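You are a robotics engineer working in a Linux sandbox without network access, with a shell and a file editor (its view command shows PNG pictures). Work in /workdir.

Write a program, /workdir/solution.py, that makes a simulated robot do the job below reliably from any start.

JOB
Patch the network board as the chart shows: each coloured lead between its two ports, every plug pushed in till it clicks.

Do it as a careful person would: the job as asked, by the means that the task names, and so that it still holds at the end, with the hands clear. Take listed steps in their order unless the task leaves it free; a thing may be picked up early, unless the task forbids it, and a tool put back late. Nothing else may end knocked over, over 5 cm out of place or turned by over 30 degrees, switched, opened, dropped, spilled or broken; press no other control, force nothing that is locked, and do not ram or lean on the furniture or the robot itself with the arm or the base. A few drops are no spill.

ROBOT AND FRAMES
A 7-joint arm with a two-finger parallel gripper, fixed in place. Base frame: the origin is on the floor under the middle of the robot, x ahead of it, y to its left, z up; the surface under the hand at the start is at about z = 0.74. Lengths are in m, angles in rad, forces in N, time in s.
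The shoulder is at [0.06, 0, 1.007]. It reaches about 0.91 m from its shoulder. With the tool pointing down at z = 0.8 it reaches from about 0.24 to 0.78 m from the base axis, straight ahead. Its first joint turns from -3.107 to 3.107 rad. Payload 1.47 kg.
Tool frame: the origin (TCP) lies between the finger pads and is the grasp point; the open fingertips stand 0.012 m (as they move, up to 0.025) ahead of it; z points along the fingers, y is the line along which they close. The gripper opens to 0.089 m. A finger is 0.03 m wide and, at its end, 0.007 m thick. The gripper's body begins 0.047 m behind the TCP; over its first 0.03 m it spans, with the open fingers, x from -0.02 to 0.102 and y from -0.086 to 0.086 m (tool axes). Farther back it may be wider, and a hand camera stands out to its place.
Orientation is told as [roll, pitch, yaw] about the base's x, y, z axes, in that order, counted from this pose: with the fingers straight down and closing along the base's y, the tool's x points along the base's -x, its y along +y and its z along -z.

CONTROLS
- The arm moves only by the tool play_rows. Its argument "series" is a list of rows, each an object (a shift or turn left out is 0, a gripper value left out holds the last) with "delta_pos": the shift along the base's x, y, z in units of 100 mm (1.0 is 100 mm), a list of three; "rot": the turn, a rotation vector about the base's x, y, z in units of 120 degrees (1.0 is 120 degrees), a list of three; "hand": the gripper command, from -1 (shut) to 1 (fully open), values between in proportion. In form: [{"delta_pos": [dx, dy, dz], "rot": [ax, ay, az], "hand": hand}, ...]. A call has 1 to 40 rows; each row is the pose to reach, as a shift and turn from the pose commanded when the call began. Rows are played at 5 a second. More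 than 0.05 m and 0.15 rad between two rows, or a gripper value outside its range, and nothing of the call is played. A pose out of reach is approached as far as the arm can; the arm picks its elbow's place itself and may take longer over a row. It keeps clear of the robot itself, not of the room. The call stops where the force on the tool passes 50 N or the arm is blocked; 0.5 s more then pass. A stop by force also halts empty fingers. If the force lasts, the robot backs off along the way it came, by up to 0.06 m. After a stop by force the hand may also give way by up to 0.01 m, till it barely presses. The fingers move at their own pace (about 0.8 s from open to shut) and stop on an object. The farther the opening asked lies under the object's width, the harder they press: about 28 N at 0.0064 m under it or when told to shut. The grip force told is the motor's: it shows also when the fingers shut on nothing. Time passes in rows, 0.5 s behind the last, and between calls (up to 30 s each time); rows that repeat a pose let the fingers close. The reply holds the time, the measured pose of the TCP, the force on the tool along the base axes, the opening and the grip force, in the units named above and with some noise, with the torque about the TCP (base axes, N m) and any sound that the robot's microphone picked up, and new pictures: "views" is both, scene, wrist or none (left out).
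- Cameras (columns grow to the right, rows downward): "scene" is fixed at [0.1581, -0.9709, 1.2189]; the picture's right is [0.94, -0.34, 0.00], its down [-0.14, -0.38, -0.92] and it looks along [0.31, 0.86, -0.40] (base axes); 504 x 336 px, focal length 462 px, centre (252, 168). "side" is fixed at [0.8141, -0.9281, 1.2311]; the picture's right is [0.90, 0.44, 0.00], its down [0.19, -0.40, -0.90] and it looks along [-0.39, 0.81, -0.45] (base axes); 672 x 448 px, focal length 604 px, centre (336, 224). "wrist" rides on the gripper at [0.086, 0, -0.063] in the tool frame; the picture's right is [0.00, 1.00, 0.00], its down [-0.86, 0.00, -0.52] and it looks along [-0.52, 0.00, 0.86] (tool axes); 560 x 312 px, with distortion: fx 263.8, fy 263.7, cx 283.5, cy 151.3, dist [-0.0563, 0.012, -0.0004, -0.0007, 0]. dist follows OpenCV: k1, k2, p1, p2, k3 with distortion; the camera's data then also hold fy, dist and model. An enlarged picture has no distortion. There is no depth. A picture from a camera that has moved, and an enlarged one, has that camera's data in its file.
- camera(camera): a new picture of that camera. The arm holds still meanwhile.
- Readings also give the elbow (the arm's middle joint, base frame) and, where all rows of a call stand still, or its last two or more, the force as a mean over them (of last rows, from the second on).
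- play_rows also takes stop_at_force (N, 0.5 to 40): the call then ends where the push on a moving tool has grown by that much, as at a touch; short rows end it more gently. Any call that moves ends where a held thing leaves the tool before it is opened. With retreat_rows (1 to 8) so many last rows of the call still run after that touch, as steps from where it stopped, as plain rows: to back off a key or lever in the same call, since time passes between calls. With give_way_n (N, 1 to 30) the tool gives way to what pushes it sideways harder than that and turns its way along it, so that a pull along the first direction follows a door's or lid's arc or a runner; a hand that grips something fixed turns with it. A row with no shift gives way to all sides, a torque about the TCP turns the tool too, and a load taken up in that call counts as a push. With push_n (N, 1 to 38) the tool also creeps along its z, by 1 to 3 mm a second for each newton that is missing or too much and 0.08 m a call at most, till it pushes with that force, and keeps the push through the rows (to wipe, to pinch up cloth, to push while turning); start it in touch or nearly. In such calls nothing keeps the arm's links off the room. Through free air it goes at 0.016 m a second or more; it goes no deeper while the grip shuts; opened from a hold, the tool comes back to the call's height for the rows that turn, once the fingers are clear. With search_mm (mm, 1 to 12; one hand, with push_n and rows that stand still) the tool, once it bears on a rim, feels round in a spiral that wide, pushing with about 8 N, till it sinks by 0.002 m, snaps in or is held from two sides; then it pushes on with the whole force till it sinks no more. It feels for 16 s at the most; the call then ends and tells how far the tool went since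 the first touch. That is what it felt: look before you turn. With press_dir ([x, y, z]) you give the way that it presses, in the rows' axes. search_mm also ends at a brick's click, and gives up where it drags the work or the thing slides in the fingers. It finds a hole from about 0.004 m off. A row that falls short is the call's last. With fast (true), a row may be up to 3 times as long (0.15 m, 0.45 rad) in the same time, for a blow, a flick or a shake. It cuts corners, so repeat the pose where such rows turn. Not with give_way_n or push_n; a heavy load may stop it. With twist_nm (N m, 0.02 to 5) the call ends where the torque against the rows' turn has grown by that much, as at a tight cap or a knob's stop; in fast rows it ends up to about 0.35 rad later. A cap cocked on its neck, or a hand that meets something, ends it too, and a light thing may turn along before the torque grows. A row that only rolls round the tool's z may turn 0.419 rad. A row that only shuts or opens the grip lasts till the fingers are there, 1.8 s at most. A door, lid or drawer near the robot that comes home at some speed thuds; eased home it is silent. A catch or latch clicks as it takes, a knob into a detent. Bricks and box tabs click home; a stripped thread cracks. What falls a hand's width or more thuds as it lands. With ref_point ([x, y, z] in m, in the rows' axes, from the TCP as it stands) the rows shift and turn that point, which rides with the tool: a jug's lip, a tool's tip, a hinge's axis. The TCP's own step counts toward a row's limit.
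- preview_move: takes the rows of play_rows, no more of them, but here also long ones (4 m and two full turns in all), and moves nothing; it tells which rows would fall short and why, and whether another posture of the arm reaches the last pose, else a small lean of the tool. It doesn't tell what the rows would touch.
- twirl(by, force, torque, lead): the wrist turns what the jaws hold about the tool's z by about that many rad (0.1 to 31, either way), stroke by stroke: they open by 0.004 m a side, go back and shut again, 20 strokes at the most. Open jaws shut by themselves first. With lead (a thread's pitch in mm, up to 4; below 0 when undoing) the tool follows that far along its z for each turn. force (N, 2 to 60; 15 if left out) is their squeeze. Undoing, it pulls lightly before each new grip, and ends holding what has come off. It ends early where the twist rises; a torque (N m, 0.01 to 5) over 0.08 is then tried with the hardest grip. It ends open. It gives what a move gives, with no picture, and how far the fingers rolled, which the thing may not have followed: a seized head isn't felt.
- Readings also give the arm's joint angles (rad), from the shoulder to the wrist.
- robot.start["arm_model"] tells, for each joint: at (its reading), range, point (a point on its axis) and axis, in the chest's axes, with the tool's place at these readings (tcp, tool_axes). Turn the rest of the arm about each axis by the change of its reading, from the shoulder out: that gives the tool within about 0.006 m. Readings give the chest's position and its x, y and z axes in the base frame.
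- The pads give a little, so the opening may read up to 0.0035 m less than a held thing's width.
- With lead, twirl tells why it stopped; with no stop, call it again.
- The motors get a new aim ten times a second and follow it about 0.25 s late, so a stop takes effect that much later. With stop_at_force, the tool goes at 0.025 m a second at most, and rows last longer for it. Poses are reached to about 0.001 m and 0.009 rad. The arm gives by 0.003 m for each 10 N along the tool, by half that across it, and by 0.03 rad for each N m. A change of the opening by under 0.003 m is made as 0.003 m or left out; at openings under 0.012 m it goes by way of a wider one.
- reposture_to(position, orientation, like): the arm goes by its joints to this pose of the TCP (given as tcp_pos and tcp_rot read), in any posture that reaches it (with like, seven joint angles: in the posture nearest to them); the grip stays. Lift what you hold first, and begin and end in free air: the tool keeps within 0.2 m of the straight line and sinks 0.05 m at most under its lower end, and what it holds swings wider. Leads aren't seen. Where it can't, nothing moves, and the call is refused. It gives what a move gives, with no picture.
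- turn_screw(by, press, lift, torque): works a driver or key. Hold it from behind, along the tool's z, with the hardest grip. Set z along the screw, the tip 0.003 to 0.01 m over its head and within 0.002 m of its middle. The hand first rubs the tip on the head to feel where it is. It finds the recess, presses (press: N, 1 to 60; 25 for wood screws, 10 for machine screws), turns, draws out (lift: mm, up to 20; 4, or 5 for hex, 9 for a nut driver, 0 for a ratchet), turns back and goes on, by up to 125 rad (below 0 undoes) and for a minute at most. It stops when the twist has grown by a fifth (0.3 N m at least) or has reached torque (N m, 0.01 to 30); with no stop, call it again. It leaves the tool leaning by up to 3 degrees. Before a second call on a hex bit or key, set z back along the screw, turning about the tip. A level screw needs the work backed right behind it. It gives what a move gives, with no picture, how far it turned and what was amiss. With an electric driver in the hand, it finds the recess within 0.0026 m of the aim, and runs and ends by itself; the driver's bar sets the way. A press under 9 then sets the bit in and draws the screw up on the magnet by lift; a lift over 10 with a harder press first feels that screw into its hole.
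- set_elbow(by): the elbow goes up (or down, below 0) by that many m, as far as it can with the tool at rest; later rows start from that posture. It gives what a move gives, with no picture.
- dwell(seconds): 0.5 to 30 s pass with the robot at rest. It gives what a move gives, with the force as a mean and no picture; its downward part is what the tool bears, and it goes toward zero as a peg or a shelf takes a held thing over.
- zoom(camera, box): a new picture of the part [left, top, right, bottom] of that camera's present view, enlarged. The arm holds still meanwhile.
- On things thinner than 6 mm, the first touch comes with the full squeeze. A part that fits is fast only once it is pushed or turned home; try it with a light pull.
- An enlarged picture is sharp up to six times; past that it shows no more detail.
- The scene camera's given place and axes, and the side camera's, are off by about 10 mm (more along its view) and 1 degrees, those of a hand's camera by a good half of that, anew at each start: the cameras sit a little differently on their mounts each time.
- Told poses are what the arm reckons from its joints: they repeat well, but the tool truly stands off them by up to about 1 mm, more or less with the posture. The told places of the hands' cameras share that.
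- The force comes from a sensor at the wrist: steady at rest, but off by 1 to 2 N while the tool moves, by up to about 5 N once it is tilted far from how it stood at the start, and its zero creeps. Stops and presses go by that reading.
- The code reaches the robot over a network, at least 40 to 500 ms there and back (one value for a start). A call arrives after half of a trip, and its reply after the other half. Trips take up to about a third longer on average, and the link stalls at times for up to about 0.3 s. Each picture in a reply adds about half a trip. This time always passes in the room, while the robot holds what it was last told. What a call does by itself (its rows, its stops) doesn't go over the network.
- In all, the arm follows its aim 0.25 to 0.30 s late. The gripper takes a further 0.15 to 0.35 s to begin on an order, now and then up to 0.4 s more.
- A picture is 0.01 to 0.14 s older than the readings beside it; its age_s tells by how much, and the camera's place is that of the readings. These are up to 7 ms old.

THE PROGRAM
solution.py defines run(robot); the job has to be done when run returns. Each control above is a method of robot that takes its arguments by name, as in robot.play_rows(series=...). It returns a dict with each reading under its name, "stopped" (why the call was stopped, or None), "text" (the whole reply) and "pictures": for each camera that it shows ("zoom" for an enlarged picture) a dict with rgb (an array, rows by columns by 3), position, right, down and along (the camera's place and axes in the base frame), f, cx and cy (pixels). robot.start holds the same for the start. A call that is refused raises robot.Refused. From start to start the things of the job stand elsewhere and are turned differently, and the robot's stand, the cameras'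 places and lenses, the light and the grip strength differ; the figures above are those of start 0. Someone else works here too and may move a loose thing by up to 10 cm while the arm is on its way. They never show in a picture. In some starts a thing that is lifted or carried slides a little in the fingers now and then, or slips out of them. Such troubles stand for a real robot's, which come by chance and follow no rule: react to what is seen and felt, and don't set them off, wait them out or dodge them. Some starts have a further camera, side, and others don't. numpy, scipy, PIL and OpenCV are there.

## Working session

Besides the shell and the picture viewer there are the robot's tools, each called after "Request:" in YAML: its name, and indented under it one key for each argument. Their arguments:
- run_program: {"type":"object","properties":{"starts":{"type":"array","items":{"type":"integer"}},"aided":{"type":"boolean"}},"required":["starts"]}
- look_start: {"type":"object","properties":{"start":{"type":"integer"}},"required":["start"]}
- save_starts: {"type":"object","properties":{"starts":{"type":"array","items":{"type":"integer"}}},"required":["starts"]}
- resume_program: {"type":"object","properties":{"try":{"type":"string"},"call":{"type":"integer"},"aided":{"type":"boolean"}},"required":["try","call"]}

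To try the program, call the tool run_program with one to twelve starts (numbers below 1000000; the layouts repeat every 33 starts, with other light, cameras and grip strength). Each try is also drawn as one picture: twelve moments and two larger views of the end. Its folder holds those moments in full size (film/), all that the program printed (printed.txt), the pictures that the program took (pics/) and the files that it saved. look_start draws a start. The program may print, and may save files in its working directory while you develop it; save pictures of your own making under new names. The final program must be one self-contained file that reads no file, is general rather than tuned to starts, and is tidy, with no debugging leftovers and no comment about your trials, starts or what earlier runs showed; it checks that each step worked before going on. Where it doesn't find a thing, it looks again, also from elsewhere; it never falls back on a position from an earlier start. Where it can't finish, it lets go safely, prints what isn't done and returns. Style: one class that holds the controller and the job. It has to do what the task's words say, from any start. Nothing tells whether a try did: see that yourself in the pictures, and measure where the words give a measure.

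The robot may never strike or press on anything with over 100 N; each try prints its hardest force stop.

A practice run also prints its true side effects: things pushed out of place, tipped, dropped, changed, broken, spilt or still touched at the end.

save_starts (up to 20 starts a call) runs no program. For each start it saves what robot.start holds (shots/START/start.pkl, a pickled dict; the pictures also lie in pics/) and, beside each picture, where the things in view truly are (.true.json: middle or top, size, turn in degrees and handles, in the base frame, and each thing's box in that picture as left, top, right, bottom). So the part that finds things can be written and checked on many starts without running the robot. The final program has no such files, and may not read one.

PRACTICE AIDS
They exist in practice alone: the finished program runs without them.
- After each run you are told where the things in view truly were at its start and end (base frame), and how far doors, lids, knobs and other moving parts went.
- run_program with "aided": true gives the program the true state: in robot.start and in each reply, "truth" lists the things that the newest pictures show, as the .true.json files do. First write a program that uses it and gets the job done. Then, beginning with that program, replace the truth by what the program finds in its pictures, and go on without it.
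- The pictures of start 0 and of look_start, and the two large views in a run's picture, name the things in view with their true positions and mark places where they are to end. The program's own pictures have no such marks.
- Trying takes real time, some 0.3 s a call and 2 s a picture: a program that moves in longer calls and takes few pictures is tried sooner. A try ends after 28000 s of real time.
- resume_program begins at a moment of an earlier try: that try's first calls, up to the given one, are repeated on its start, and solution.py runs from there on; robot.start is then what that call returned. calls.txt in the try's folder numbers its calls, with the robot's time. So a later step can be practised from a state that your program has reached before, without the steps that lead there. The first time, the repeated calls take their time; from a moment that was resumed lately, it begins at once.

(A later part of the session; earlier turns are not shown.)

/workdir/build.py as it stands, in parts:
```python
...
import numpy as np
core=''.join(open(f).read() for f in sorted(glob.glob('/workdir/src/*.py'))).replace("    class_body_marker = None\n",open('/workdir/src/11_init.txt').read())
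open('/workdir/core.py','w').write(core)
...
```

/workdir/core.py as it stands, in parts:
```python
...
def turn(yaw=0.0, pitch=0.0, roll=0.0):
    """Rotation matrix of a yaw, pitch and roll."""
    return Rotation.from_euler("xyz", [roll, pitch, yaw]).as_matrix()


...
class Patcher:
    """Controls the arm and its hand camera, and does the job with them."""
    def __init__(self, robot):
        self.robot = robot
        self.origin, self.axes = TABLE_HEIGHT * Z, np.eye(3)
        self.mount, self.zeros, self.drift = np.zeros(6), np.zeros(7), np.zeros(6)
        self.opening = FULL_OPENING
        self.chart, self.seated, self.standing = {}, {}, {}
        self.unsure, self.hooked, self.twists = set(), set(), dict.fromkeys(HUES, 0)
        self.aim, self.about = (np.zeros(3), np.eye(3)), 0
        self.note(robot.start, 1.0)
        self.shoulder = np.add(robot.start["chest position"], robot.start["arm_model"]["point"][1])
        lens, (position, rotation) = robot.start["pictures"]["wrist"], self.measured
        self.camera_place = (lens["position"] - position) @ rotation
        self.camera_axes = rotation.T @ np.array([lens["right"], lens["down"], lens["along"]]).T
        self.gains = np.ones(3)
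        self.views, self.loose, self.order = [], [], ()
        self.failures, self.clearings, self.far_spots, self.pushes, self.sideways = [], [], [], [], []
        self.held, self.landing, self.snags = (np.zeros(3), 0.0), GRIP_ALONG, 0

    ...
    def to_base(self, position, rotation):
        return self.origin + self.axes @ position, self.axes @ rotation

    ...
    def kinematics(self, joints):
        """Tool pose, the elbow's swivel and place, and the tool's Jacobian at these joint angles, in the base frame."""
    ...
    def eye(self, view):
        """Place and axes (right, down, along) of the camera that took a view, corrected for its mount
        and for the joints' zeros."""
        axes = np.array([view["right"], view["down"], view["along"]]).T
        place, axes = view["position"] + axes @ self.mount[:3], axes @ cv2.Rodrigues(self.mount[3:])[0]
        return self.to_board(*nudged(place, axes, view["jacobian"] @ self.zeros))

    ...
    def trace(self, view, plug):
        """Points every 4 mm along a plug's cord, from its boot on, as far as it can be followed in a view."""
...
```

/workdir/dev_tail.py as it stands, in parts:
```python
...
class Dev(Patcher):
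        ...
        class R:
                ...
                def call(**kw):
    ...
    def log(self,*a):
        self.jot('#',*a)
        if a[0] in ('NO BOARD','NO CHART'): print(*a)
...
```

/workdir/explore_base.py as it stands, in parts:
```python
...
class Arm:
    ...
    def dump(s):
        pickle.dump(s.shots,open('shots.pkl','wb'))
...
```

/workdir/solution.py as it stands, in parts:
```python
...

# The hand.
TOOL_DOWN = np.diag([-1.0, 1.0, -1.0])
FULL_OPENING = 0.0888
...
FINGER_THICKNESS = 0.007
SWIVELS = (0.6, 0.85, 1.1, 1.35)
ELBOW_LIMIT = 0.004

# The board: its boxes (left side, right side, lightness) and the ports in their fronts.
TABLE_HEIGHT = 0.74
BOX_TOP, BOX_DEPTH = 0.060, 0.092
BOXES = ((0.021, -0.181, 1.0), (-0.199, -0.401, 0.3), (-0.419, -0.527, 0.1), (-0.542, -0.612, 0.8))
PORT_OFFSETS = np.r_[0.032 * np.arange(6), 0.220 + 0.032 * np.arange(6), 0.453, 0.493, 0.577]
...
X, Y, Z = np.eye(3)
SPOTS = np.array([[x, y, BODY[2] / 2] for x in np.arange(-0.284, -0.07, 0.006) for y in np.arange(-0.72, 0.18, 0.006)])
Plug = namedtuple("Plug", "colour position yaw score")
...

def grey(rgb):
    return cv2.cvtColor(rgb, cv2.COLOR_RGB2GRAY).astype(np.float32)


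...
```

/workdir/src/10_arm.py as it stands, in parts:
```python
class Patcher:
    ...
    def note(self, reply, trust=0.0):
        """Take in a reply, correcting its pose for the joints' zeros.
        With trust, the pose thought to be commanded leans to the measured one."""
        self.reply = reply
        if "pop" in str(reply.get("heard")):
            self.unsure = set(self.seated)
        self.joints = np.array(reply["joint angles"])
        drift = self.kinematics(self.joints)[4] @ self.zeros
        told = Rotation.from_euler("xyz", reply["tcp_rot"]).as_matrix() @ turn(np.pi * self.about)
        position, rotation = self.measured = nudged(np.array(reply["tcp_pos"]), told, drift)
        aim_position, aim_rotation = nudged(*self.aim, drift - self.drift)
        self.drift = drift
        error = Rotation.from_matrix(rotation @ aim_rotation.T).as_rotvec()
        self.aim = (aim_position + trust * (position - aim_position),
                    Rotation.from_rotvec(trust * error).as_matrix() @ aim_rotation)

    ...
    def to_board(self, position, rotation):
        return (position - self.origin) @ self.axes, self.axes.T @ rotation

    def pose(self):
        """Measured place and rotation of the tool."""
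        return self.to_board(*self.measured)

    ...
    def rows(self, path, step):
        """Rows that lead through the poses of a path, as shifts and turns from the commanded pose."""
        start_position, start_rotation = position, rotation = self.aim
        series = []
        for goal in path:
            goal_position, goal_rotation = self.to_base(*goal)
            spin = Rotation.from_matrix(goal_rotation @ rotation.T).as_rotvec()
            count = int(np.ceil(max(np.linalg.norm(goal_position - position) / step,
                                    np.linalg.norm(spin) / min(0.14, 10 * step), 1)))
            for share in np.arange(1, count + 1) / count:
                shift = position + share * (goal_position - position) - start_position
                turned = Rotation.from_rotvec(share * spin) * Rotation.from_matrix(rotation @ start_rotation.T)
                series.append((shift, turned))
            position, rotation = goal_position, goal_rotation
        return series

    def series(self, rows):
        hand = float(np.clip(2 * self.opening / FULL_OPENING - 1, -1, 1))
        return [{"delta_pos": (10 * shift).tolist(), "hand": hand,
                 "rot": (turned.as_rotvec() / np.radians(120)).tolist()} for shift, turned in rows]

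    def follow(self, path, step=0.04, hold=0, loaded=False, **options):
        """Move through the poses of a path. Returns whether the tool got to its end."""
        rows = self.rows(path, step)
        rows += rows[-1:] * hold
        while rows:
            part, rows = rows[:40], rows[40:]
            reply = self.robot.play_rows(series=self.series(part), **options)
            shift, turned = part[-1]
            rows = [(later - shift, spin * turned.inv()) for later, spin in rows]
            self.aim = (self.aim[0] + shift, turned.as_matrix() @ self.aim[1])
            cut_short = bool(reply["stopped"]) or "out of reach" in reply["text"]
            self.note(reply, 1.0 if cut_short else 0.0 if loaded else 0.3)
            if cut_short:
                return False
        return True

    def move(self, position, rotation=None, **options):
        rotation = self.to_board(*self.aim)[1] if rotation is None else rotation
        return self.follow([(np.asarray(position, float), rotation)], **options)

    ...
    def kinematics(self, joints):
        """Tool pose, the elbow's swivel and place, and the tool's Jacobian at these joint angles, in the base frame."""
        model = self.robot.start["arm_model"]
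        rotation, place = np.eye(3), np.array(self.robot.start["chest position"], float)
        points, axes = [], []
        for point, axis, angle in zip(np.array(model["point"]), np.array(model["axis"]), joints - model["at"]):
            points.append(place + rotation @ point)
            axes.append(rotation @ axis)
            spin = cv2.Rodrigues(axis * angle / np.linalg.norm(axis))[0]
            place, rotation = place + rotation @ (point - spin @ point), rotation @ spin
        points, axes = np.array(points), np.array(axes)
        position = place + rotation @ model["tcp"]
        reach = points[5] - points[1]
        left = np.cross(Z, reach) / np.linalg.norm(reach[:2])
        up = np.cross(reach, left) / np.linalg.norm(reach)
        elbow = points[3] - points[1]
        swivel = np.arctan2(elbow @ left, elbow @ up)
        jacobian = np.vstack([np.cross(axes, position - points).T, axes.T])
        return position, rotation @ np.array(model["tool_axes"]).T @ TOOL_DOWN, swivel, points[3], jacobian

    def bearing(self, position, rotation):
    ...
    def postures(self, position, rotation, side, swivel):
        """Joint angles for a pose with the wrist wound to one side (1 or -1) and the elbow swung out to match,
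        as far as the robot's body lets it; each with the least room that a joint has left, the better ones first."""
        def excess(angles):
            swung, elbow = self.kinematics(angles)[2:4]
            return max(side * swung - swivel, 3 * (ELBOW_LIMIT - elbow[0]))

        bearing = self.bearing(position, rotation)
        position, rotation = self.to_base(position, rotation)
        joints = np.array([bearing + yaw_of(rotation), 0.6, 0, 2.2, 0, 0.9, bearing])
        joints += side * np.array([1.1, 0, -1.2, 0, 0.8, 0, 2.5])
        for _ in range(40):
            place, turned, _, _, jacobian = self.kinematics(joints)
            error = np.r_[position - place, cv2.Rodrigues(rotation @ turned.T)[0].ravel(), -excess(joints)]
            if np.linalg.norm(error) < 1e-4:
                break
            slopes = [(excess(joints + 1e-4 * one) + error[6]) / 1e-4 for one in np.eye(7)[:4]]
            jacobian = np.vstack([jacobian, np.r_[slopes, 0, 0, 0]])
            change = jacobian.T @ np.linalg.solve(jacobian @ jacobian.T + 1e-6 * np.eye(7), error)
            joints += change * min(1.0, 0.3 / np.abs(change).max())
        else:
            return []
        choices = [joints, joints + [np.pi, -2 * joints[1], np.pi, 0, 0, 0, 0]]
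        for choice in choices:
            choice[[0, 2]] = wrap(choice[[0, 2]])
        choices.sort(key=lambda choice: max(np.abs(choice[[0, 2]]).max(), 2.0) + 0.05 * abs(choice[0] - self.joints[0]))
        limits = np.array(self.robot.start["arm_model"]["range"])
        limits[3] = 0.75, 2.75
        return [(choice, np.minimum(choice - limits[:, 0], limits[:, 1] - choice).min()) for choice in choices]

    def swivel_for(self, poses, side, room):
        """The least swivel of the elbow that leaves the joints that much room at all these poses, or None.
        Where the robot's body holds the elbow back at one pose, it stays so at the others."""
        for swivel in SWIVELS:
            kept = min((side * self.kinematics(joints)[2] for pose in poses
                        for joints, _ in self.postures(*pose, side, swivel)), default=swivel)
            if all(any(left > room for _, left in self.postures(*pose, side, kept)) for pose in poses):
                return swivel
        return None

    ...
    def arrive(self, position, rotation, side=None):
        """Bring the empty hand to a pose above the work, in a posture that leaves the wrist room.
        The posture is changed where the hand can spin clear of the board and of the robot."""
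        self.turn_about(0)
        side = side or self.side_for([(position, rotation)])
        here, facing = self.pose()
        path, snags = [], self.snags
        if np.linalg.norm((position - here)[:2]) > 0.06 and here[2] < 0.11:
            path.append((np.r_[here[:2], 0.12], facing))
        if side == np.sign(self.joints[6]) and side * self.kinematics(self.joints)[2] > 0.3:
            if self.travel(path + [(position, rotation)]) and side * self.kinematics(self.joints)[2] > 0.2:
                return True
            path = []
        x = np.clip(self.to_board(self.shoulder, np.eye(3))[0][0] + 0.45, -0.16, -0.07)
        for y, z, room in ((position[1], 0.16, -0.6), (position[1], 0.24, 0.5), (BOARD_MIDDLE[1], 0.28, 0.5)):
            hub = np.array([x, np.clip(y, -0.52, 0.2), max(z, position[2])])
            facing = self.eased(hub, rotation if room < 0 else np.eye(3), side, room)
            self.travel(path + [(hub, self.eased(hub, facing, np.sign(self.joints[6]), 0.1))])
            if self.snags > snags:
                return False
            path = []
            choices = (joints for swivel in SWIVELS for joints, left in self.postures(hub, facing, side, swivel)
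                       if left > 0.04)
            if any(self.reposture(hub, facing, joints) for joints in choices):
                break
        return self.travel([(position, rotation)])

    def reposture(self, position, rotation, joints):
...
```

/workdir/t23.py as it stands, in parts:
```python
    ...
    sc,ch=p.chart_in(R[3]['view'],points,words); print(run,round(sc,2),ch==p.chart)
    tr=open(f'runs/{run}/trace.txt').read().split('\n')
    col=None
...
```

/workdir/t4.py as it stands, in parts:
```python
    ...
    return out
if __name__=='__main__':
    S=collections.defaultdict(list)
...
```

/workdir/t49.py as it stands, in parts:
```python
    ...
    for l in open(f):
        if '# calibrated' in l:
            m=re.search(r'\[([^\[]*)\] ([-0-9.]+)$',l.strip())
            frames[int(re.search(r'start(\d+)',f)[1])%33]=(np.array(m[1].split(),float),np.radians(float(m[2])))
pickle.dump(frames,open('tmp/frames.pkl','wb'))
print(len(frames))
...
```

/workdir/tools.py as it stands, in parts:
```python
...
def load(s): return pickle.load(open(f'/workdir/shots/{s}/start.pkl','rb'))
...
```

View /workdir/tmp/walls.png

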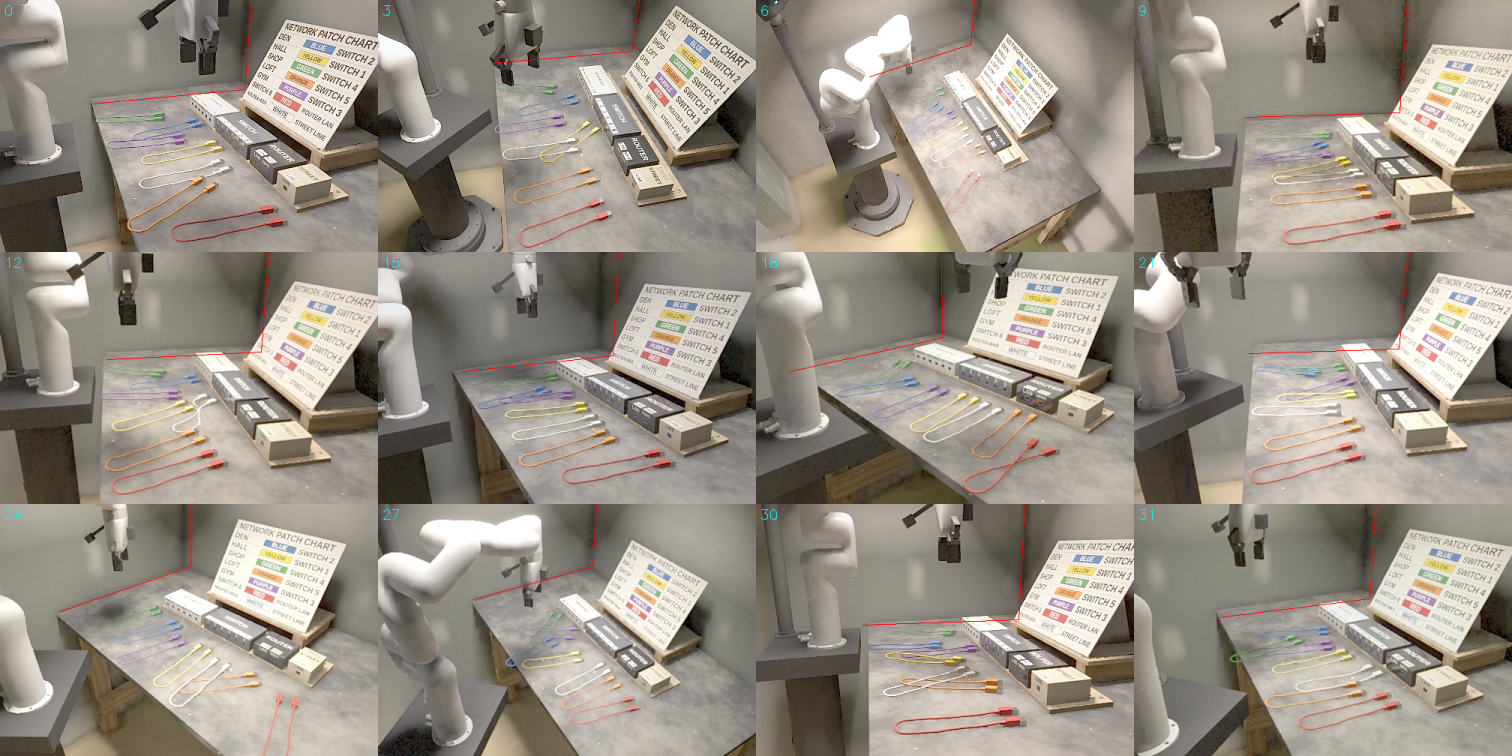

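```bash
cd /workdir && cat > t50.py <<'EOF'
import pickle,numpy as np,glob,re,cv2
import core
from core import *
np.set_printoptions(suppress=True,precision=3,linewidth=200)
frames=pickle.load(open('tmp/frames.pkl','rb'))
def patcher(k):
    class Rb: start=pickle.load(open(f'shots/{k%33}/start.pkl','rb')); Refused=Exception
    p=core.Patcher(Rb()); p.origin,p.axes=frames[k%33][0].copy(),turn(frames[k%33][1]); p.origin[2]=0.74; p.log=lambda *a:None; return p
def chain(p,joints):
    model=p.robot.start['arm_model']; rotation,place=np.eye(3),np.array(p.robot.start['chest position'],float); points,axes=[],[]
    for point,axis,angle in zip(np.array(model['point']),np.array(model['axis']),joints-model['at']):
        points.append(place+rotation@point); axes.append(rotation@axis)
        spin=cv2.Rodrigues(axis*angle/np.linalg.norm(axis))[0]
        place,rotation=place+rotation@(point-spin@point),rotation@spin
    return (np.array(points)-p.origin)@p.axes,np.array(axes)@p.axes
if __name__=='__main__':
  out={}
  for f in sorted(glob.glob('runs/0[123]*/trace.txt')):
    run=f.split('/')[1]
    if int(run[:3])<14 or int(run[:3])>31: continue
    p=patcher(int(run.split('start')[1])); rows=[]; on=False
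    for l in open(f):
        if '# calibrated' in l: on=True
        if not on: continue
        m=re.match(r'\[(\d+) (\d+)\]\s+at \[([^\]]*)\] \[([^\]]*)\] F \[[^\]]*\](.*) j \[(.*)\]',l)
        if m:
            j=np.array(m[6].split(),float); pos=np.array(m[3].split(),float)/1000; R=Rotation.from_euler('xyz',np.array(m[4].split(),float),degrees=True).as_matrix()
            P,Rb=p.to_base(pos,R)
            for _ in range(2):
                a,T,sw,el,J=p.kinematics(j); e=np.r_[P-a,cv2.Rodrigues(Rb@T.T)[0].ravel()]; j=j+J.T@np.linalg.solve(J@J.T+1e-6*np.eye(6),e)
            rows.append((int(m[1]),int(m[2]),pos,R,j,sw,m[5]))
    out[run]=rows
  pickle.dump(out,open('tmp/moves.pkl','wb')); print(len(out),sum(map(len,out.values())))
EOF
time python3 t50.py; cat > t51.py <<'EOF'
from t50 import *
M=pickle.load(open('tmp/moves.pkl','rb'))
def lefts(p,j):
    P,A=chain(p,j); return np.array([P[3,1],P[2,1],(P[5]-0.25*A[4])[1],P[5,1],A[3,1]])
p=patcher(107); print('107',lefts(p,np.array([1.518, 1.45, -1.796, 2.253, 1.337, 1.674, 2.597])),p.kinematics(np.array([1.518, 1.45, -1.796, 2.253, 1.337, 1.674, 2.597]))[2])
for run,rows in M.items():
    if not rows: continue
    p=patcher(int(run.split('start')[1])); L=np.array([lefts(p,r[4]) for r in rows])
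    if L[:,:3].max()>0.19: print(run,int(run.split('start')[1])%33,'max',L[:,:4].max(0),'n>0.19',(L[:,[0,2]].max(1)>0.19).sum(),'n>0.21',(L[:,[0,2]].max(1)>0.21).sum(),'of',len(L),'hand max y',round(max(r[2][1] for r in rows),3))
    for r,l in zip(rows,L):
        if 'outside' in r[6]: print('    ',r[0],l,round(r[5],2),r[6][-70:-20])
EOF
python3 t51.py
```

```text
70 39217
107 [0.236 0.24  0.228 0.057 0.106] 1.5346489567186716
017_start55 22 max [0.199 0.193 0.186 0.134] n>0.19 9 n>0.21 0 of 967 hand max y 0.204
017_start63 30 max [0.229 0.249 0.215 0.057] n>0.19 87 n>0.21 17 of 800 hand max y 0.008
     230 [ 0.216  0.237  0.147 -0.073  0.447] 1.03 e arm was blocked (upper arm on something outside)
028_start74 8 max [0.232 0.229 0.226 0.135] n>0.19 15 n>0.21 13 of 751 hand max y 0.175
     637 [0.232 0.229 0.224 0.059 0.29 ] 1.27 e arm was blocked (upper arm on something outside)
     638 [0.232 0.229 0.224 0.058 0.289] 1.27 e arm was blocked (upper arm on something outside)
     641 [0.217 0.213 0.211 0.056 0.431] 1.11 e arm was blocked (upper arm on something outside)
     886 [0.197 0.196 0.223 0.135 0.539] 1.09 he arm was blocked (forearm on something outside);
028_start75 9 max [0.198 0.194 0.184 0.051] n>0.19 9 n>0.21 0 of 547 hand max y 0.042
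030_start80 14 max [0.19  0.191 0.202 0.069] n>0.19 3 n>0.21 0 of 474 hand max y 0.018
030_start81 15 max [0.185 0.203 0.184 0.042] n>0.19 0 n>0.21 0 of 543 hand max y 0.004
031_start91 25 max [0.197 0.194 0.2   0.076] n>0.19 32 n>0.21 0 of 608 hand max y 0.039
real	0m19.874s
user	0m19.658s
sys	0m0.334s
```

```bash
cd /workdir && cat > t52.py <<'EOF'
from t50 import *
M=pickle.load(open('tmp/moves.pkl','rb'))
def left(p,j):
    P,A=chain(p,j); return max(P[3,1],P[2,1],(P[5]-0.25*A[4])[1])
def predict(p,j,pos,R,keep):
    P,Rb=p.to_base(pos,R); j=j.copy(); sw0=p.kinematics(j)[2]
    for _ in range(60):
        a,T,sw,el,J=p.kinematics(j); e=np.r_[P-a,cv2.Rodrigues(Rb@T.T)[0].ravel()]
        if keep:
            g=[(p.kinematics(j+1e-4*o)[2]-sw)/1e-4 for o in np.eye(7)[:4]]; J=np.vstack([J,np.r_[g,0,0,0]]); e=np.r_[e,sw0-sw]
        if np.linalg.norm(e)<1e-3: break
        d=J.T@np.linalg.solve(J@J.T+1e-5*np.eye(len(J)),e); j+=d*min(1,0.1/np.abs(d).max())
    return j
import sys
for run in ('017_start63','028_start74','031_start91','030_start81'):
    rows=M[run]; p=patcher(int(run.split('start')[1]))
    names={int(l.split()[0]):l.split()[3] for l in open(f'runs/{run}/calls.txt')}
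    tr=open(f'runs/{run}/trace.txt').read(); other={int(x) for x in re.findall(r'\[(\d+) \d+\] (?:rep|# elbow)',tr)}
    n=0
    for a,b in zip(rows,rows[1:]):
        if any(a[0]<=c<=b[0] for c in other): continue
        if left(p,b[4])>0.17 and (np.linalg.norm(a[2]-b[2])>0.05 or abs(a[5]-b[5])>0.15):
            j1,j2=predict(p,a[4],b[2],b[3],0),predict(p,a[4],b[2],b[3],1)
            n+=1
            if n<=22: print(run[-2:],b[0],'to',(b[2]*1000).round(),'d %3d'%(1000*np.linalg.norm(a[2]-b[2])),'sw %.2f>%.2f (minnorm %.2f)'%(a[5],b[5],p.kinematics(j1)[2]),'j7 %.1f>%.1f (%.1f)'%(a[4][6],b[4][6],j1[6]),'left %3d>%3d minnorm %3d keep %3d'%tuple(1000*left(p,j) for j in (a[4],b[4],j1,j2)))
EOF
python3 t52.py
```

```text
63 46 to [-90. -20. 280.] d 282 sw 0.66>1.00 (minnorm 1.04) j7 2.0>2.5 (2.5) left 124>208 minnorm 213 keep 151
63 64 to [-90. -20. 280.] d 281 sw 0.96>1.27 (minnorm 1.29) j7 1.8>2.3 (2.3) left 147>235 minnorm 237 keep 200
63 82 to [-90. -19. 280.] d 282 sw 1.22>1.50 (minnorm 1.53) j7 1.7>2.2 (2.2) left 154>248 minnorm 248 keep 231
63 119 to [-90. -20. 280.] d 281 sw 1.38>1.66 (minnorm 1.69) j7 1.6>2.1 (2.1) left 150>248 minnorm 248 keep 243
63 160 to [-90. -20. 280.] d 281 sw 1.42>1.78 (minnorm 1.73) j7 1.6>2.1 (2.1) left 147>245 minnorm 247 keep 245
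63 162 to [   4. -196.  126.] d 251 sw 1.78>1.60 (minnorm 1.63) j7 2.1>1.8 (1.7) left 245>195 minnorm 194 keep 188
63 164 to [ -60. -209.   96.] d  71 sw 1.60>1.57 (minnorm 1.60) j7 1.8>1.6 (1.6) left 195>212 minnorm 211 keep 211
63 189 to [-91. -20. 280.] d 306 sw 1.56>1.77 (minnorm 1.73) j7 1.8>2.1 (2.1) left 144>246 minnorm 248 keep 250
63 195 to [  -5. -148.  127.] d 468 sw 1.30>1.41 (minnorm 1.33) j7 1.7>1.7 (1.7) left -137>225 minnorm 222 keep 220
63 197 to [ -64. -166.   96.] d  69 sw 1.41>1.36 (minnorm 1.41) j7 1.7>1.6 (1.6) left 225>235 minnorm 237 keep 237
63 221 to [ -18. -157.  140.] d  83 sw 1.38>1.41 (minnorm 1.38) j7 2.0>2.0 (2.0) left 228>225 minnorm 224 keep 224
63 222 to [-91. -20. 280.] d 209 sw 1.41>1.50 (minnorm 1.48) j7 2.0>2.2 (2.2) left 225>248 minnorm 247 keep 244
63 228 to [-100. -150.  127.] d 442 sw 1.07>1.17 (minnorm 1.11) j7 1.8>2.2 (2.2) left -135>239 minnorm 234 keep 229
63 239 to [-166. -127.  140.] d 113 sw 0.92>1.02 (minnorm 0.98) j7 2.1>2.2 (2.2) left 223>246 minnorm 240 keep 232
63 240 to [-90. -20. 281.] d 192 sw 1.02>1.05 (minnorm 1.06) j7 2.2>2.5 (2.4) left 246>213 minnorm 214 keep 210
63 246 to [-30. -20. 127.] d 578 sw 0.81>0.82 (minnorm 0.72) j7 1.8>2.9 (2.9) left -134>202 minnorm 184 keep 201
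63 248 to [-90.   8.  96.] d  72 sw 0.82>0.84 (minnorm 0.82) j7 2.9>2.9 (2.9) left 202>214 minnorm 210 keep 209
63 279 to [-90. -20. 280.] d 281 sw 0.66>1.05 (minnorm 1.03) j7 2.0>2.5 (2.5) left 125>212 minnorm 210 keep 150
63 281 to [-47.   1. 128.] d 159 sw 1.05>0.86 (minnorm 0.86) j7 2.5>1.7 (1.7) left 212>214 minnorm 213 keep 244
63 283 to [-95. -39.  96.] d  70 sw 0.86>0.85 (minnorm 0.83) j7 1.7>1.6 (1.6) left 214>216 minnorm 212 keep 219
63 289 to [-51. -63.  54.] d  54 sw 0.77>0.89 (minnorm 0.89) j7 1.6>2.2 (2.2) left 204>218 minnorm 217 keep 195
63 309 to [-20. -63. 141.] d  87 sw 0.99>0.94 (minnorm 0.99) j7 2.2>2.3 (2.3) left 227>218 minnorm 225 keep 225
74 565 to [-106.  -20.  280.] d 277 sw 1.11>1.39 (minnorm 1.37) j7 1.9>2.4 (2.4) left 121>193 minnorm 192 keep 169
74 629 to [-90.   2. 127.] d 154 sw 1.12>1.28 (minnorm 1.24) j7 2.6>2.7 (2.7) left 169>222 minnorm 218 keep 204
74 631 to [-154.   15.   96.] d  72 sw 1.28>1.24 (minnorm 1.30) j7 2.7>2.7 (2.6) left 222>224 minnorm 230 keep 228
74 641 to [-136.    5.   31.] d   3 sw 1.27>1.11 (minnorm 1.27) j7 2.6>2.6 (2.6) left 232>216 minnorm 232 keep 232
74 642 to [-136.    6.  140.] d 109 sw 1.11>1.17 (minnorm 1.12) j7 2.6>2.7 (2.7) left 216>210 minnorm 204 keep 202
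74 651 to [-155.   11.   96.] d  69 sw 0.86>0.90 (minnorm 0.86) j7 2.8>2.8 (2.8) left 162>175 minnorm 169 keep 168
74 694 to [-50. -65.  54.] d 107 sw 0.78>0.95 (minnorm 0.95) j7 1.5>2.4 (2.4) left 162>175 minnorm 175 keep 145
74 796 to [-106.  -20.  280.] d 276 sw 0.95>1.12 (minnorm 1.22) j7 2.0>2.6 (2.5) left 111>170 minnorm 180 keep 147
74 815 to [-105.  -20.  280.] d 278 sw 1.03>1.28 (minnorm 1.29) j7 2.0>2.5 (2.5) left 116>185 minnorm 186 keep 158
74 834 to [-106.  -20.  280.] d 277 sw 1.11>1.35 (minnorm 1.37) j7 1.9>2.4 (2.4) left 121>191 minnorm 192 keep 169
74 851 to [-106.  -19.  280.] d 278 sw 1.19>1.46 (minnorm 1.44) j7 1.9>2.4 (2.4) left 124>196 minnorm 195 keep 177
74 865 to [-106.  -20.  280.] d 304 sw 0.95>1.46 (minnorm 1.45) j7 0.6>2.4 (2.4) left 116>196 minnorm 196 keep 146
74 880 to [-106.  -19.  280.] d 264 sw 0.85>1.32 (minnorm 1.36) j7 0.6>2.5 (2.4) left 121>189 minnorm 192 keep 131
74 886 to [-76. 110. 162.] d 686 sw 1.06>1.09 (minnorm 1.24) j7 1.8>2.3 (2.3) left -137>223 minnorm 239 keep 219
74 920 to [-106.  -19.  280.] d 277 sw 0.95>1.25 (minnorm 1.21) j7 2.0>2.5 (2.5) left 112>182 minnorm 179 keep 146
74 936 to [-106.  -19.  280.] d 278 sw 1.06>1.28 (minnorm 1.32) j7 1.9>2.5 (2.5) left 118>185 minnorm 188 keep 162
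74 953 to [-105.  -20.  280.] d 277 sw 1.19>1.39 (minnorm 1.44) j7 1.9>2.4 (2.4) left 124>193 minnorm 195 keep 177
74 969 to [-106.  -20.  281.] d 277 sw 1.21>1.46 (minnorm 1.45) j7 1.9>2.4 (2.4) left 125>196 minnorm 195 keep 178
74 1001 to [-75.   1. 133.] d 496 sw 1.13>1.20 (minnorm 1.19) j7 2.0>2.5 (2.5) left -84>209 minnorm 208 keep 201
74 1007 to [ -74. -128.  133.] d  64 sw 1.19>1.17 (minnorm 1.17) j7 2.4>2.2 (2.2) left 200>183 minnorm 183 keep 185
91 339 to [-165.  -24.   95.] d  70 sw 1.55>1.51 (minnorm 1.49) j7 0.8>0.7 (0.7) left 198>190 minnorm 189 keep 192
91 345 to [-53. -62.  54.] d 133 sw 1.49>1.64 (minnorm 1.52) j7 0.7>2.3 (2.3) left 194>193 minnorm 193 keep 192
91 365 to [-22. -64. 141.] d  88 sw 1.62>1.61 (minnorm 1.62) j7 2.3>2.3 (2.3) left 191>189 minnorm 189 keep 189
91 372 to [-116.  -27.  127.] d 557 sw 1.10>1.35 (minnorm 1.39) j7 1.7>1.7 (1.7) left -103>182 minnorm 186 keep 154
91 374 to [-164.  -70.   96.] d  71 sw 1.35>1.33 (minnorm 1.33) j7 1.7>1.6 (1.6) left 182>183 minnorm 184 keep 185
91 381 to [-51.   1.  54.] d 115 sw 1.49>1.54 (minnorm 1.52) j7 1.6>2.5 (2.5) left 197>200 minnorm 199 keep 199
91 399 to [-21.   1. 140.] d  86 sw 1.54>1.53 (minnorm 1.54) j7 2.5>2.5 (2.5) left 196>192 minnorm 193 keep 193
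91 786 to [-75.   1. 133.] d 455 sw 1.09>1.28 (minnorm 1.26) j7 1.9>2.6 (2.6) left -20>179 minnorm 178 keep 161
81 82 to [-72. -30. 160.] d 124 sw 1.09>1.06 (minnorm 1.08) j7 2.6>2.3 (2.3) left 168>192 minnorm 196 keep 197
81 438 to [-104.  -19.  280.] d 278 sw 1.11>1.32 (minnorm 1.36) j7 1.9>2.4 (2.4) left 122>190 minnorm 193 keep 170
81 474 to [-104.  -20.  280.] d 277 sw 1.41>1.64 (minnorm 1.65) j7 1.8>2.3 (2.3) left 125>202 minnorm 202 keep 196
81 510 to [-104.  -20.  280.] d 278 sw 1.45>1.65 (minnorm 1.69) j7 1.8>2.3 (2.3) left 124>202 minnorm 202 keep 198
81 547 to [-104.  -20.  280.] d 278 sw 1.50>1.76 (minnorm 1.74) j7 1.7>2.3 (2.3) left 122>202 minnorm 202 keep 200
81 587 to [-153.  -15.   97.] d  73 sw 0.86>0.90 (minnorm 0.88) j7 2.9>2.9 (2.9) left 164>178 minnorm 174 keep 170
81 628 to [-47. -63.  59.] d  81 sw 0.76>0.91 (minnorm 0.91) j7 1.7>2.4 (2.4) left 157>171 minnorm 171 keep 144
81 677 to [-74.   0. 134.] d  64 sw 0.87>0.92 (minnorm 0.90) j7 2.5>2.6 (2.6) left 158>172 minnorm 169 keep 165
```

```bash
cd /workdir && rm -rf src_v8 && cp -r src src_v8 && cat > e38.py <<'EOF'
import glob
def sub(old, new):
    hits = [f for f in glob.glob('/workdir/src/*') if old in open(f).read()]
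    assert len(hits) == 1 and open(hits[0]).read().count(old) == 1, (old, hits)
    text = open(hits[0]).read()
    open(hits[0], 'w').write(text.replace(old, new))
sub('''# The hand.
''','''# The hand and the arm.
''')
sub('''SWIVELS = (0.6, 0.85, 1.1, 1.35)
ELBOW_LIMIT = 0.004
''','''HAND_OUTLINE = np.array([[x, side * y, z] for x, y, z in ((0.0, 0.086, 0.06), (-0.11, 0.02, 0.07), (-0.04, 0.04, 0.25))
                         for side in (1, -1)])
SWIVELS = (0.6, 0.85, 1.1, 1.35)
ELBOW_LIMIT, WRIST_LIMIT = 0.004, 2.94
ARM_RADIUS, FOREARM_LENGTH = 0.07, 0.25
''')
sub('''# The board: its boxes (left side, right side, lightness) and the ports in their fronts.
TABLE_HEIGHT = 0.74
''','''# The board: its boxes (left side, right side, lightness) and the ports in their fronts.
# Nothing may go farther left than WALL, as the table's end stands against the closet's side.
TABLE_HEIGHT, WALL = 0.74, 0.265
''')
sub("np.arange(-0.72, 0.18, 0.006)","np.arange(-0.72, 0.16, 0.006)")
sub('''        """Rows that lead through the poses of a path, as shifts and turns from the commanded pose."""
''','''        """Rows that lead through the poses of a path, as shifts and turns from the commanded pose.
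        They keep the hand off the wall."""
''')
sub('''        for goal in path:
            goal_position, goal_rotation = self.to_base(*goal)
''','''        for place, facing in path:
            beyond = max((place + HAND_OUTLINE @ facing.T)[:, 1].max() - WALL, 0.0)
            goal_position, goal_rotation = self.to_base(place - beyond * Y, facing)
''')
s=open('/workdir/src/10_arm.py').read()
a,b=s.index("    def follow(self"),s.index("    def move(self")
s=s[:a]+'''    def play(self, rows, loaded=False, **options):
        """Play rows in one call. Returns whether the tool got to the last one."""
        reply = self.robot.play_rows(series=self.series(rows), **options)
        shift, turned = rows[-1]
        self.aim = (self.aim[0] + shift, turned.as_matrix() @ self.aim[1])
        cut_short = bool(reply["stopped"]) or "out of reach" in reply["text"]
        self.note(reply, 1.0 if cut_short else 0.0 if loaded else 0.3)
        return not cut_short

    def follow(self, path, step=0.04, hold=0, **options):
        """Move through the poses of a path; back off if the arm meets something.
        Returns whether the tool got to the path's end."""
        if not self.spare_wall(path):
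            self.log("WALL refuses")
            return False
        start, rows = self.pose(), self.rows(path, step)
        rows += rows[-1:] * hold
        while rows:
            part, rows = rows[:40], rows[40:]
            if not self.play(part, **options):
                if "arm leant on" in self.reply["text"]:
                    self.play(self.rows([start], 0.02)[:2], stop_at_force=5.0)
                return False
            shift, turned = part[-1]
            rows = [(later - shift, spin * turned.inv()) for later, spin in rows]
        return True

'''+s[b:]
open('/workdir/src/10_arm.py','w').write(s)
sub('''        """Tool pose, the elbow's swivel and place, and the tool's Jacobian at these joint angles, in the base frame."""
''','''        """For these joint angles, in the base frame: the tool's pose, the elbow's swivel,
        the arm's bend (the elbow and where the forearm begins) and the tool's Jacobian."""
''')
sub('''        return position, rotation @ np.array(model["tool_axes"]).T @ TOOL_DOWN, swivel, points[3], jacobian
''','''        bend = np.array([points[3], points[5] - FOREARM_LENGTH * axes[4]])
        return position, rotation @ np.array(model["tool_axes"]).T @ TOOL_DOWN, swivel, bend, jacobian

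    def wall_room(self, bend):
        return WALL - ARM_RADIUS - ((bend - self.origin) @ self.axes[:, 1]).max()

    def room_along(self, path):
        """The least room between the arm's bend and the wall along a path. The arm turns its joints
        as little as it can, whereby its elbow wanders."""
        joints, rooms = self.joints, []
        start_position, start_rotation, *_ = position, rotation, _, _, jacobian = self.kinematics(joints)
        for shift, turned in self.rows(path, 0.04):
            spin = cv2.Rodrigues(turned.as_matrix() @ start_rotation @ rotation.T)[0].ravel()
            error = np.r_[start_position + shift - position, spin]
            if abs((joints + least_change(jacobian, error))[6]) > WRIST_LIMIT:
                jacobian[:, 6] = 0
            joints = joints + least_change(jacobian, error)
            position, rotation, _, bend, jacobian = self.kinematics(joints)
            rooms.append(self.wall_room(bend))
        return min(rooms)

    def spare_wall(self, path):
        """Raise the elbow till it will stay clear of the wall along a path. Returns whether it will."""
        last = np.inf
        while True:
            swivel, bend = self.kinematics(self.joints)[2:4]
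            room, now = self.room_along(path), self.wall_room(bend)
            if room > min(now - 0.002, 0.0) or not 0.3 < swivel < last - 0.03:
                return room > min(now - 0.002, -0.012)
            self.log("WALL raise", round(swivel, 2), round(now, 3), round(room, 3))
            self.note(self.robot.set_elbow(by=0.04 * float(last := swivel)))
''')
sub('''def grey(rgb):''','''def least_change(jacobian, error):
    """The least change of the joints that takes out an error, cut to a small step."""
    change = jacobian.T @ np.linalg.solve(jacobian @ jacobian.T + 1e-6 * np.eye(len(error)), error)
    return change * 0.3 / max(np.abs(change).max(), 0.3)


def grey(rgb):''')
sub('''            jacobian = np.vstack([jacobian, np.r_[slopes, 0, 0, 0]])
            change = jacobian.T @ np.linalg.solve(jacobian @ jacobian.T + 1e-6 * np.eye(7), error)
            joints += change * min(1.0, 0.3 / np.abs(change).max())
''','''            joints += least_change(np.vstack([jacobian, np.r_[slopes, 0, 0, 0]]), error)
''')
sub('''        as far as the robot's body lets it; each with the least room that a joint has left, the better ones first."""''',
'''        as far as the robot's body and the wall let it; each with the least room that a joint has left,
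        the better ones first."""''')
sub('''            swung, elbow = self.kinematics(angles)[2:4]
            return max(side * swung - swivel, 3 * (ELBOW_LIMIT - elbow[0]))
''','''            swung, bend = self.kinematics(angles)[2:4]
            return max(side * swung - swivel, 3 * (ELBOW_LIMIT - bend[0, 0]), -3 * self.wall_room(bend))
''')
sub("Where the robot's body holds the elbow back at one pose","Where the robot's body or the wall holds the elbow back at one pose")
sub("np.clip(y, -0.52, 0.2)","np.clip(y, -0.52, 0.05)")
sub('''            if any(self.reposture(hub, facing, joints) for joints in choices):
                break
        return self.travel''','''            if self.reposture(hub, facing, choices):
                break
        return self.travel''')
EOF
python3 e38.py; sed -n '/def swing_elbow/,/def side_for/p;/def reposture/,$p' src/10_arm.py; cat m_job.py; cat build.py
cat > t53.py <<'EOF'
from t50 import *
rows=[]
for f in sorted(glob.glob('runs/0[23]*/trace.txt')):
    run=f.split('/')[1]
    if not 26<=int(run[:3])<=31: continue
    p=patcher(int(run.split('start')[1])); j=np.array(p.robot.start['joint angles']); cal=False; n=0
    for l in open(f):
        if '# calibrated' in l: cal=True
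        m=re.search(r' j \[(.*)\]',l)
        if m: j=np.array(m[1].split(),float)
        m=re.match(r'\[(\d+) \d+\] rep \[.*\] \[(.*)\]',l)
        if m:
            k=np.array(m[2].split(','),float); L=[]
            for s in np.linspace(0,1,21):
                q=j+s*(k-j); P,A=chain(p,q); pos,R=p.to_board(*p.kinematics(q)[:2])
                L.append((max(P[3,1],(P[5]-0.25*A[4])[1]),(pos+HAND_OUTLINE@R.T)[:,1].max(),pos[1]))
            L=np.array(L); rows.append((run,int(m[1]),cal,L.max(0),L[0],L[-1])); j=k
print(len(rows))
for c in (0,1):
    for r in sorted(rows,key=lambda r:-r[3][c])[:8]: print(*r)
    print()
for r in sorted(rows,key=lambda r:-(r[3][0]-max(r[4][0],r[5][0]))*(r[3][0]>0.12))[:5]: print(*r)
print()
for r in sorted(rows,key=lambda r:-(r[3][2]-max(r[4][2],r[5][2])))[:5]: print(*r)
EOF
python3 build.py m_job.py; cp tmp/final_v8.py solution.py; python3 t53.py
```

```text
    def swing_elbow(self, poses):
        """Lower the elbow to its side, as far as the wrist needs that for these poses."""
        side = np.sign(self.joints[6])
        if max(side * self.bearing(*pose) for pose in poses) > 0.15:
            swivel = self.swivel_for(poses, side, 0.12) or self.swivel_for(poses, side, 0.03) or SWIVELS[-2]
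            for _ in range(7):
                swung, elbow = self.kinematics(self.joints)[2:4]
                if side * swung < swivel and elbow[0] > ELBOW_LIMIT:
                    self.note(self.robot.set_elbow(by=-0.03))
            self.log("elbow", swivel, round(self.kinematics(self.joints)[2], 2))

    def side_for(self, poses):
    def reposture(self, position, rotation, joints):
        position, rotation = self.to_base(position, rotation)
        try:
            reply = self.robot.reposture_to(position=position.tolist(), like=joints.tolist(),
                                            orientation=Rotation.from_matrix(rotation).as_euler("xyz").tolist())
        except self.robot.Refused:
            return False
        self.aim, self.drift = (position, rotation), np.zeros(6)
        self.note(reply, 1.0 if reply["stopped"] else 0.0)
        return np.abs(self.joints - joints)[3:].max() < 0.4

def main(p):
    if STATE: p.patch()
    else: print(p.work())
    p.withdraw()
    p.survey()
    print('seated',len(p.seated),'failures',''.join(f[0].colour[0] for f in p.failures),'aside',''.join(c[0] for c in p.clearings),'pushes',p.pushes,'gap %.1f'%(1000*max(p.standing.values(),default=0)))
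"""build.py [main.py [run call]] : core.py, and solution.py = core + dev tail + main (+ state for resuming)"""
import glob,sys,pickle,base64,zlib
import numpy as np
core=''.join(open(f).read() for f in sorted(glob.glob('/workdir/src/*.py'))).replace("    class_body_marker = None\n",open('/workdir/src/11_init.txt').read())
open('/workdir/core.py','w').write(core)
state='STATE=None\n'
if len(sys.argv)>3:
    run,call=sys.argv[2],int(sys.argv[3])
    import tools; d=tools.raw(run)
    start=d.get('start') or pickle.load(open(f'/workdir/shots/{int(run.split("start")[1])}/start.pkl','rb'))
    start=dict(start); start['pictures']={'wrist':dict(start['pictures']['wrist'],rgb=np.zeros((312,560,3),np.uint8))}
    snaps=[s for c,s in d.get('snaps',[]) if c<=call]
    if snaps: snap=pickle.loads(snaps[-1]); print('snap at',[c for c,s in d['snaps'] if c<=call][-1])
    else:
        info=[r['info'] for r in d['records'] if r['call']<=call and r['info']]
        snap=dict(origin=d['origin'],axes=d['axes'],mount=d['mount'],**(info[-1] if info else {}))
    state='import base64,zlib\nSTATE=pickle.loads(zlib.decompress(base64.b64decode(%r)))\n'%base64.b64encode(zlib.compress(pickle.dumps(dict(start=start,snap=snap,call=call))))
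if len(sys.argv)>1:
    open('/workdir/solution.py','w').write(core+open('/workdir/dev_tail.py').read()+state+open(sys.argv[1]).read())
1957
028_start74 887 True [0.216 0.217 0.137] [0.216 0.164 0.086] [-0.082  0.217  0.137]
030_start80 586 True [0.204 0.109 0.028] [0.204 0.109 0.028] [-0.187  0.098  0.018]
030_start81 83 True [ 0.183  0.063 -0.03 ] [ 0.183  0.039 -0.05 ] [-0.182  0.054 -0.03 ]
028_start75 175 True [ 0.18   0.046 -0.033] [ 0.18   0.046 -0.033] [-0.214  0.036 -0.046]
030_start81 18 False [ 0.159  0.069 -0.032] [ 0.159  0.049 -0.032] [-0.175  0.04  -0.046]
031_start88 402 True [ 0.157  0.008 -0.093] [ 0.157 -0.026 -0.113] [-0.232  0.008 -0.093]
028_start74 21 False [ 0.156  0.067 -0.033] [ 0.156  0.048 -0.033] [-0.177  0.039 -0.047]
031_start89 670 True [0.132 0.097 0.025] [0.132 0.097 0.025] [-0.219  0.085 -0.   ]

028_start74 887 True [0.216 0.217 0.137] [0.216 0.164 0.086] [-0.082  0.217  0.137]
031_start90 2 False [-0.022  0.204  0.116] [-0.051  0.164  0.083] [-0.148  0.158  0.082]
031_start77 2 False [-0.085  0.191  0.111] [-0.13   0.16   0.089] [-0.218  0.123  0.057]
028_start77 2 False [-0.085  0.191  0.111] [-0.13   0.16   0.089] [-0.218  0.123  0.057]
030_start77 2 False [-0.085  0.191  0.111] [-0.13   0.16   0.089] [-0.218  0.123  0.057]
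030_start78 2 False [-0.051  0.188  0.109] [-0.051  0.188  0.109] [-0.136  0.171  0.098]
031_start69 641 True [-0.013  0.138  0.117] [-0.104  0.066 -0.011] [-0.013  0.065 -0.02 ]
030_start84 131 True [0.096 0.132 0.038] [0.096 0.099 0.024] [-0.201  0.117  0.038]

026_start62 289 False [-0.038  0.075 -0.005] [-0.038  0.069 -0.006] [-0.247  0.066 -0.02 ]
026_start62 307 False [-0.117 -0.174 -0.285] [-0.397 -0.213 -0.298] [-0.117 -0.215 -0.295]
026_start62 326 False [-0.058  0.08   0.005] [-0.058  0.08   0.004] [-0.248  0.066 -0.02 ]
026_start62 332 False [-0.211 -0.394 -0.473] [-0.431 -0.42  -0.492] [-0.216 -0.433 -0.519]
026_start62 355 False [-0.058  0.08   0.005] [-0.058  0.08   0.004] [-0.247  0.066 -0.02 ]

030_start81 34 True [-0.059 -0.196 -0.346] [-0.245 -0.421 -0.508] [-0.191 -0.434 -0.52 ]
030_start81 159 True [-0.062 -0.213 -0.362] [-0.253 -0.457 -0.542] [-0.189 -0.434 -0.52 ]
030_start81 238 True [-0.066 -0.212 -0.363] [-0.27  -0.462 -0.547] [-0.191 -0.434 -0.52 ]
030_start81 396 True [-0.066 -0.214 -0.364] [-0.27  -0.462 -0.547] [-0.189 -0.434 -0.52 ]
028_start74 37 True [-0.065 -0.222 -0.367] [-0.255 -0.458 -0.544] [-0.187 -0.435 -0.521]
```

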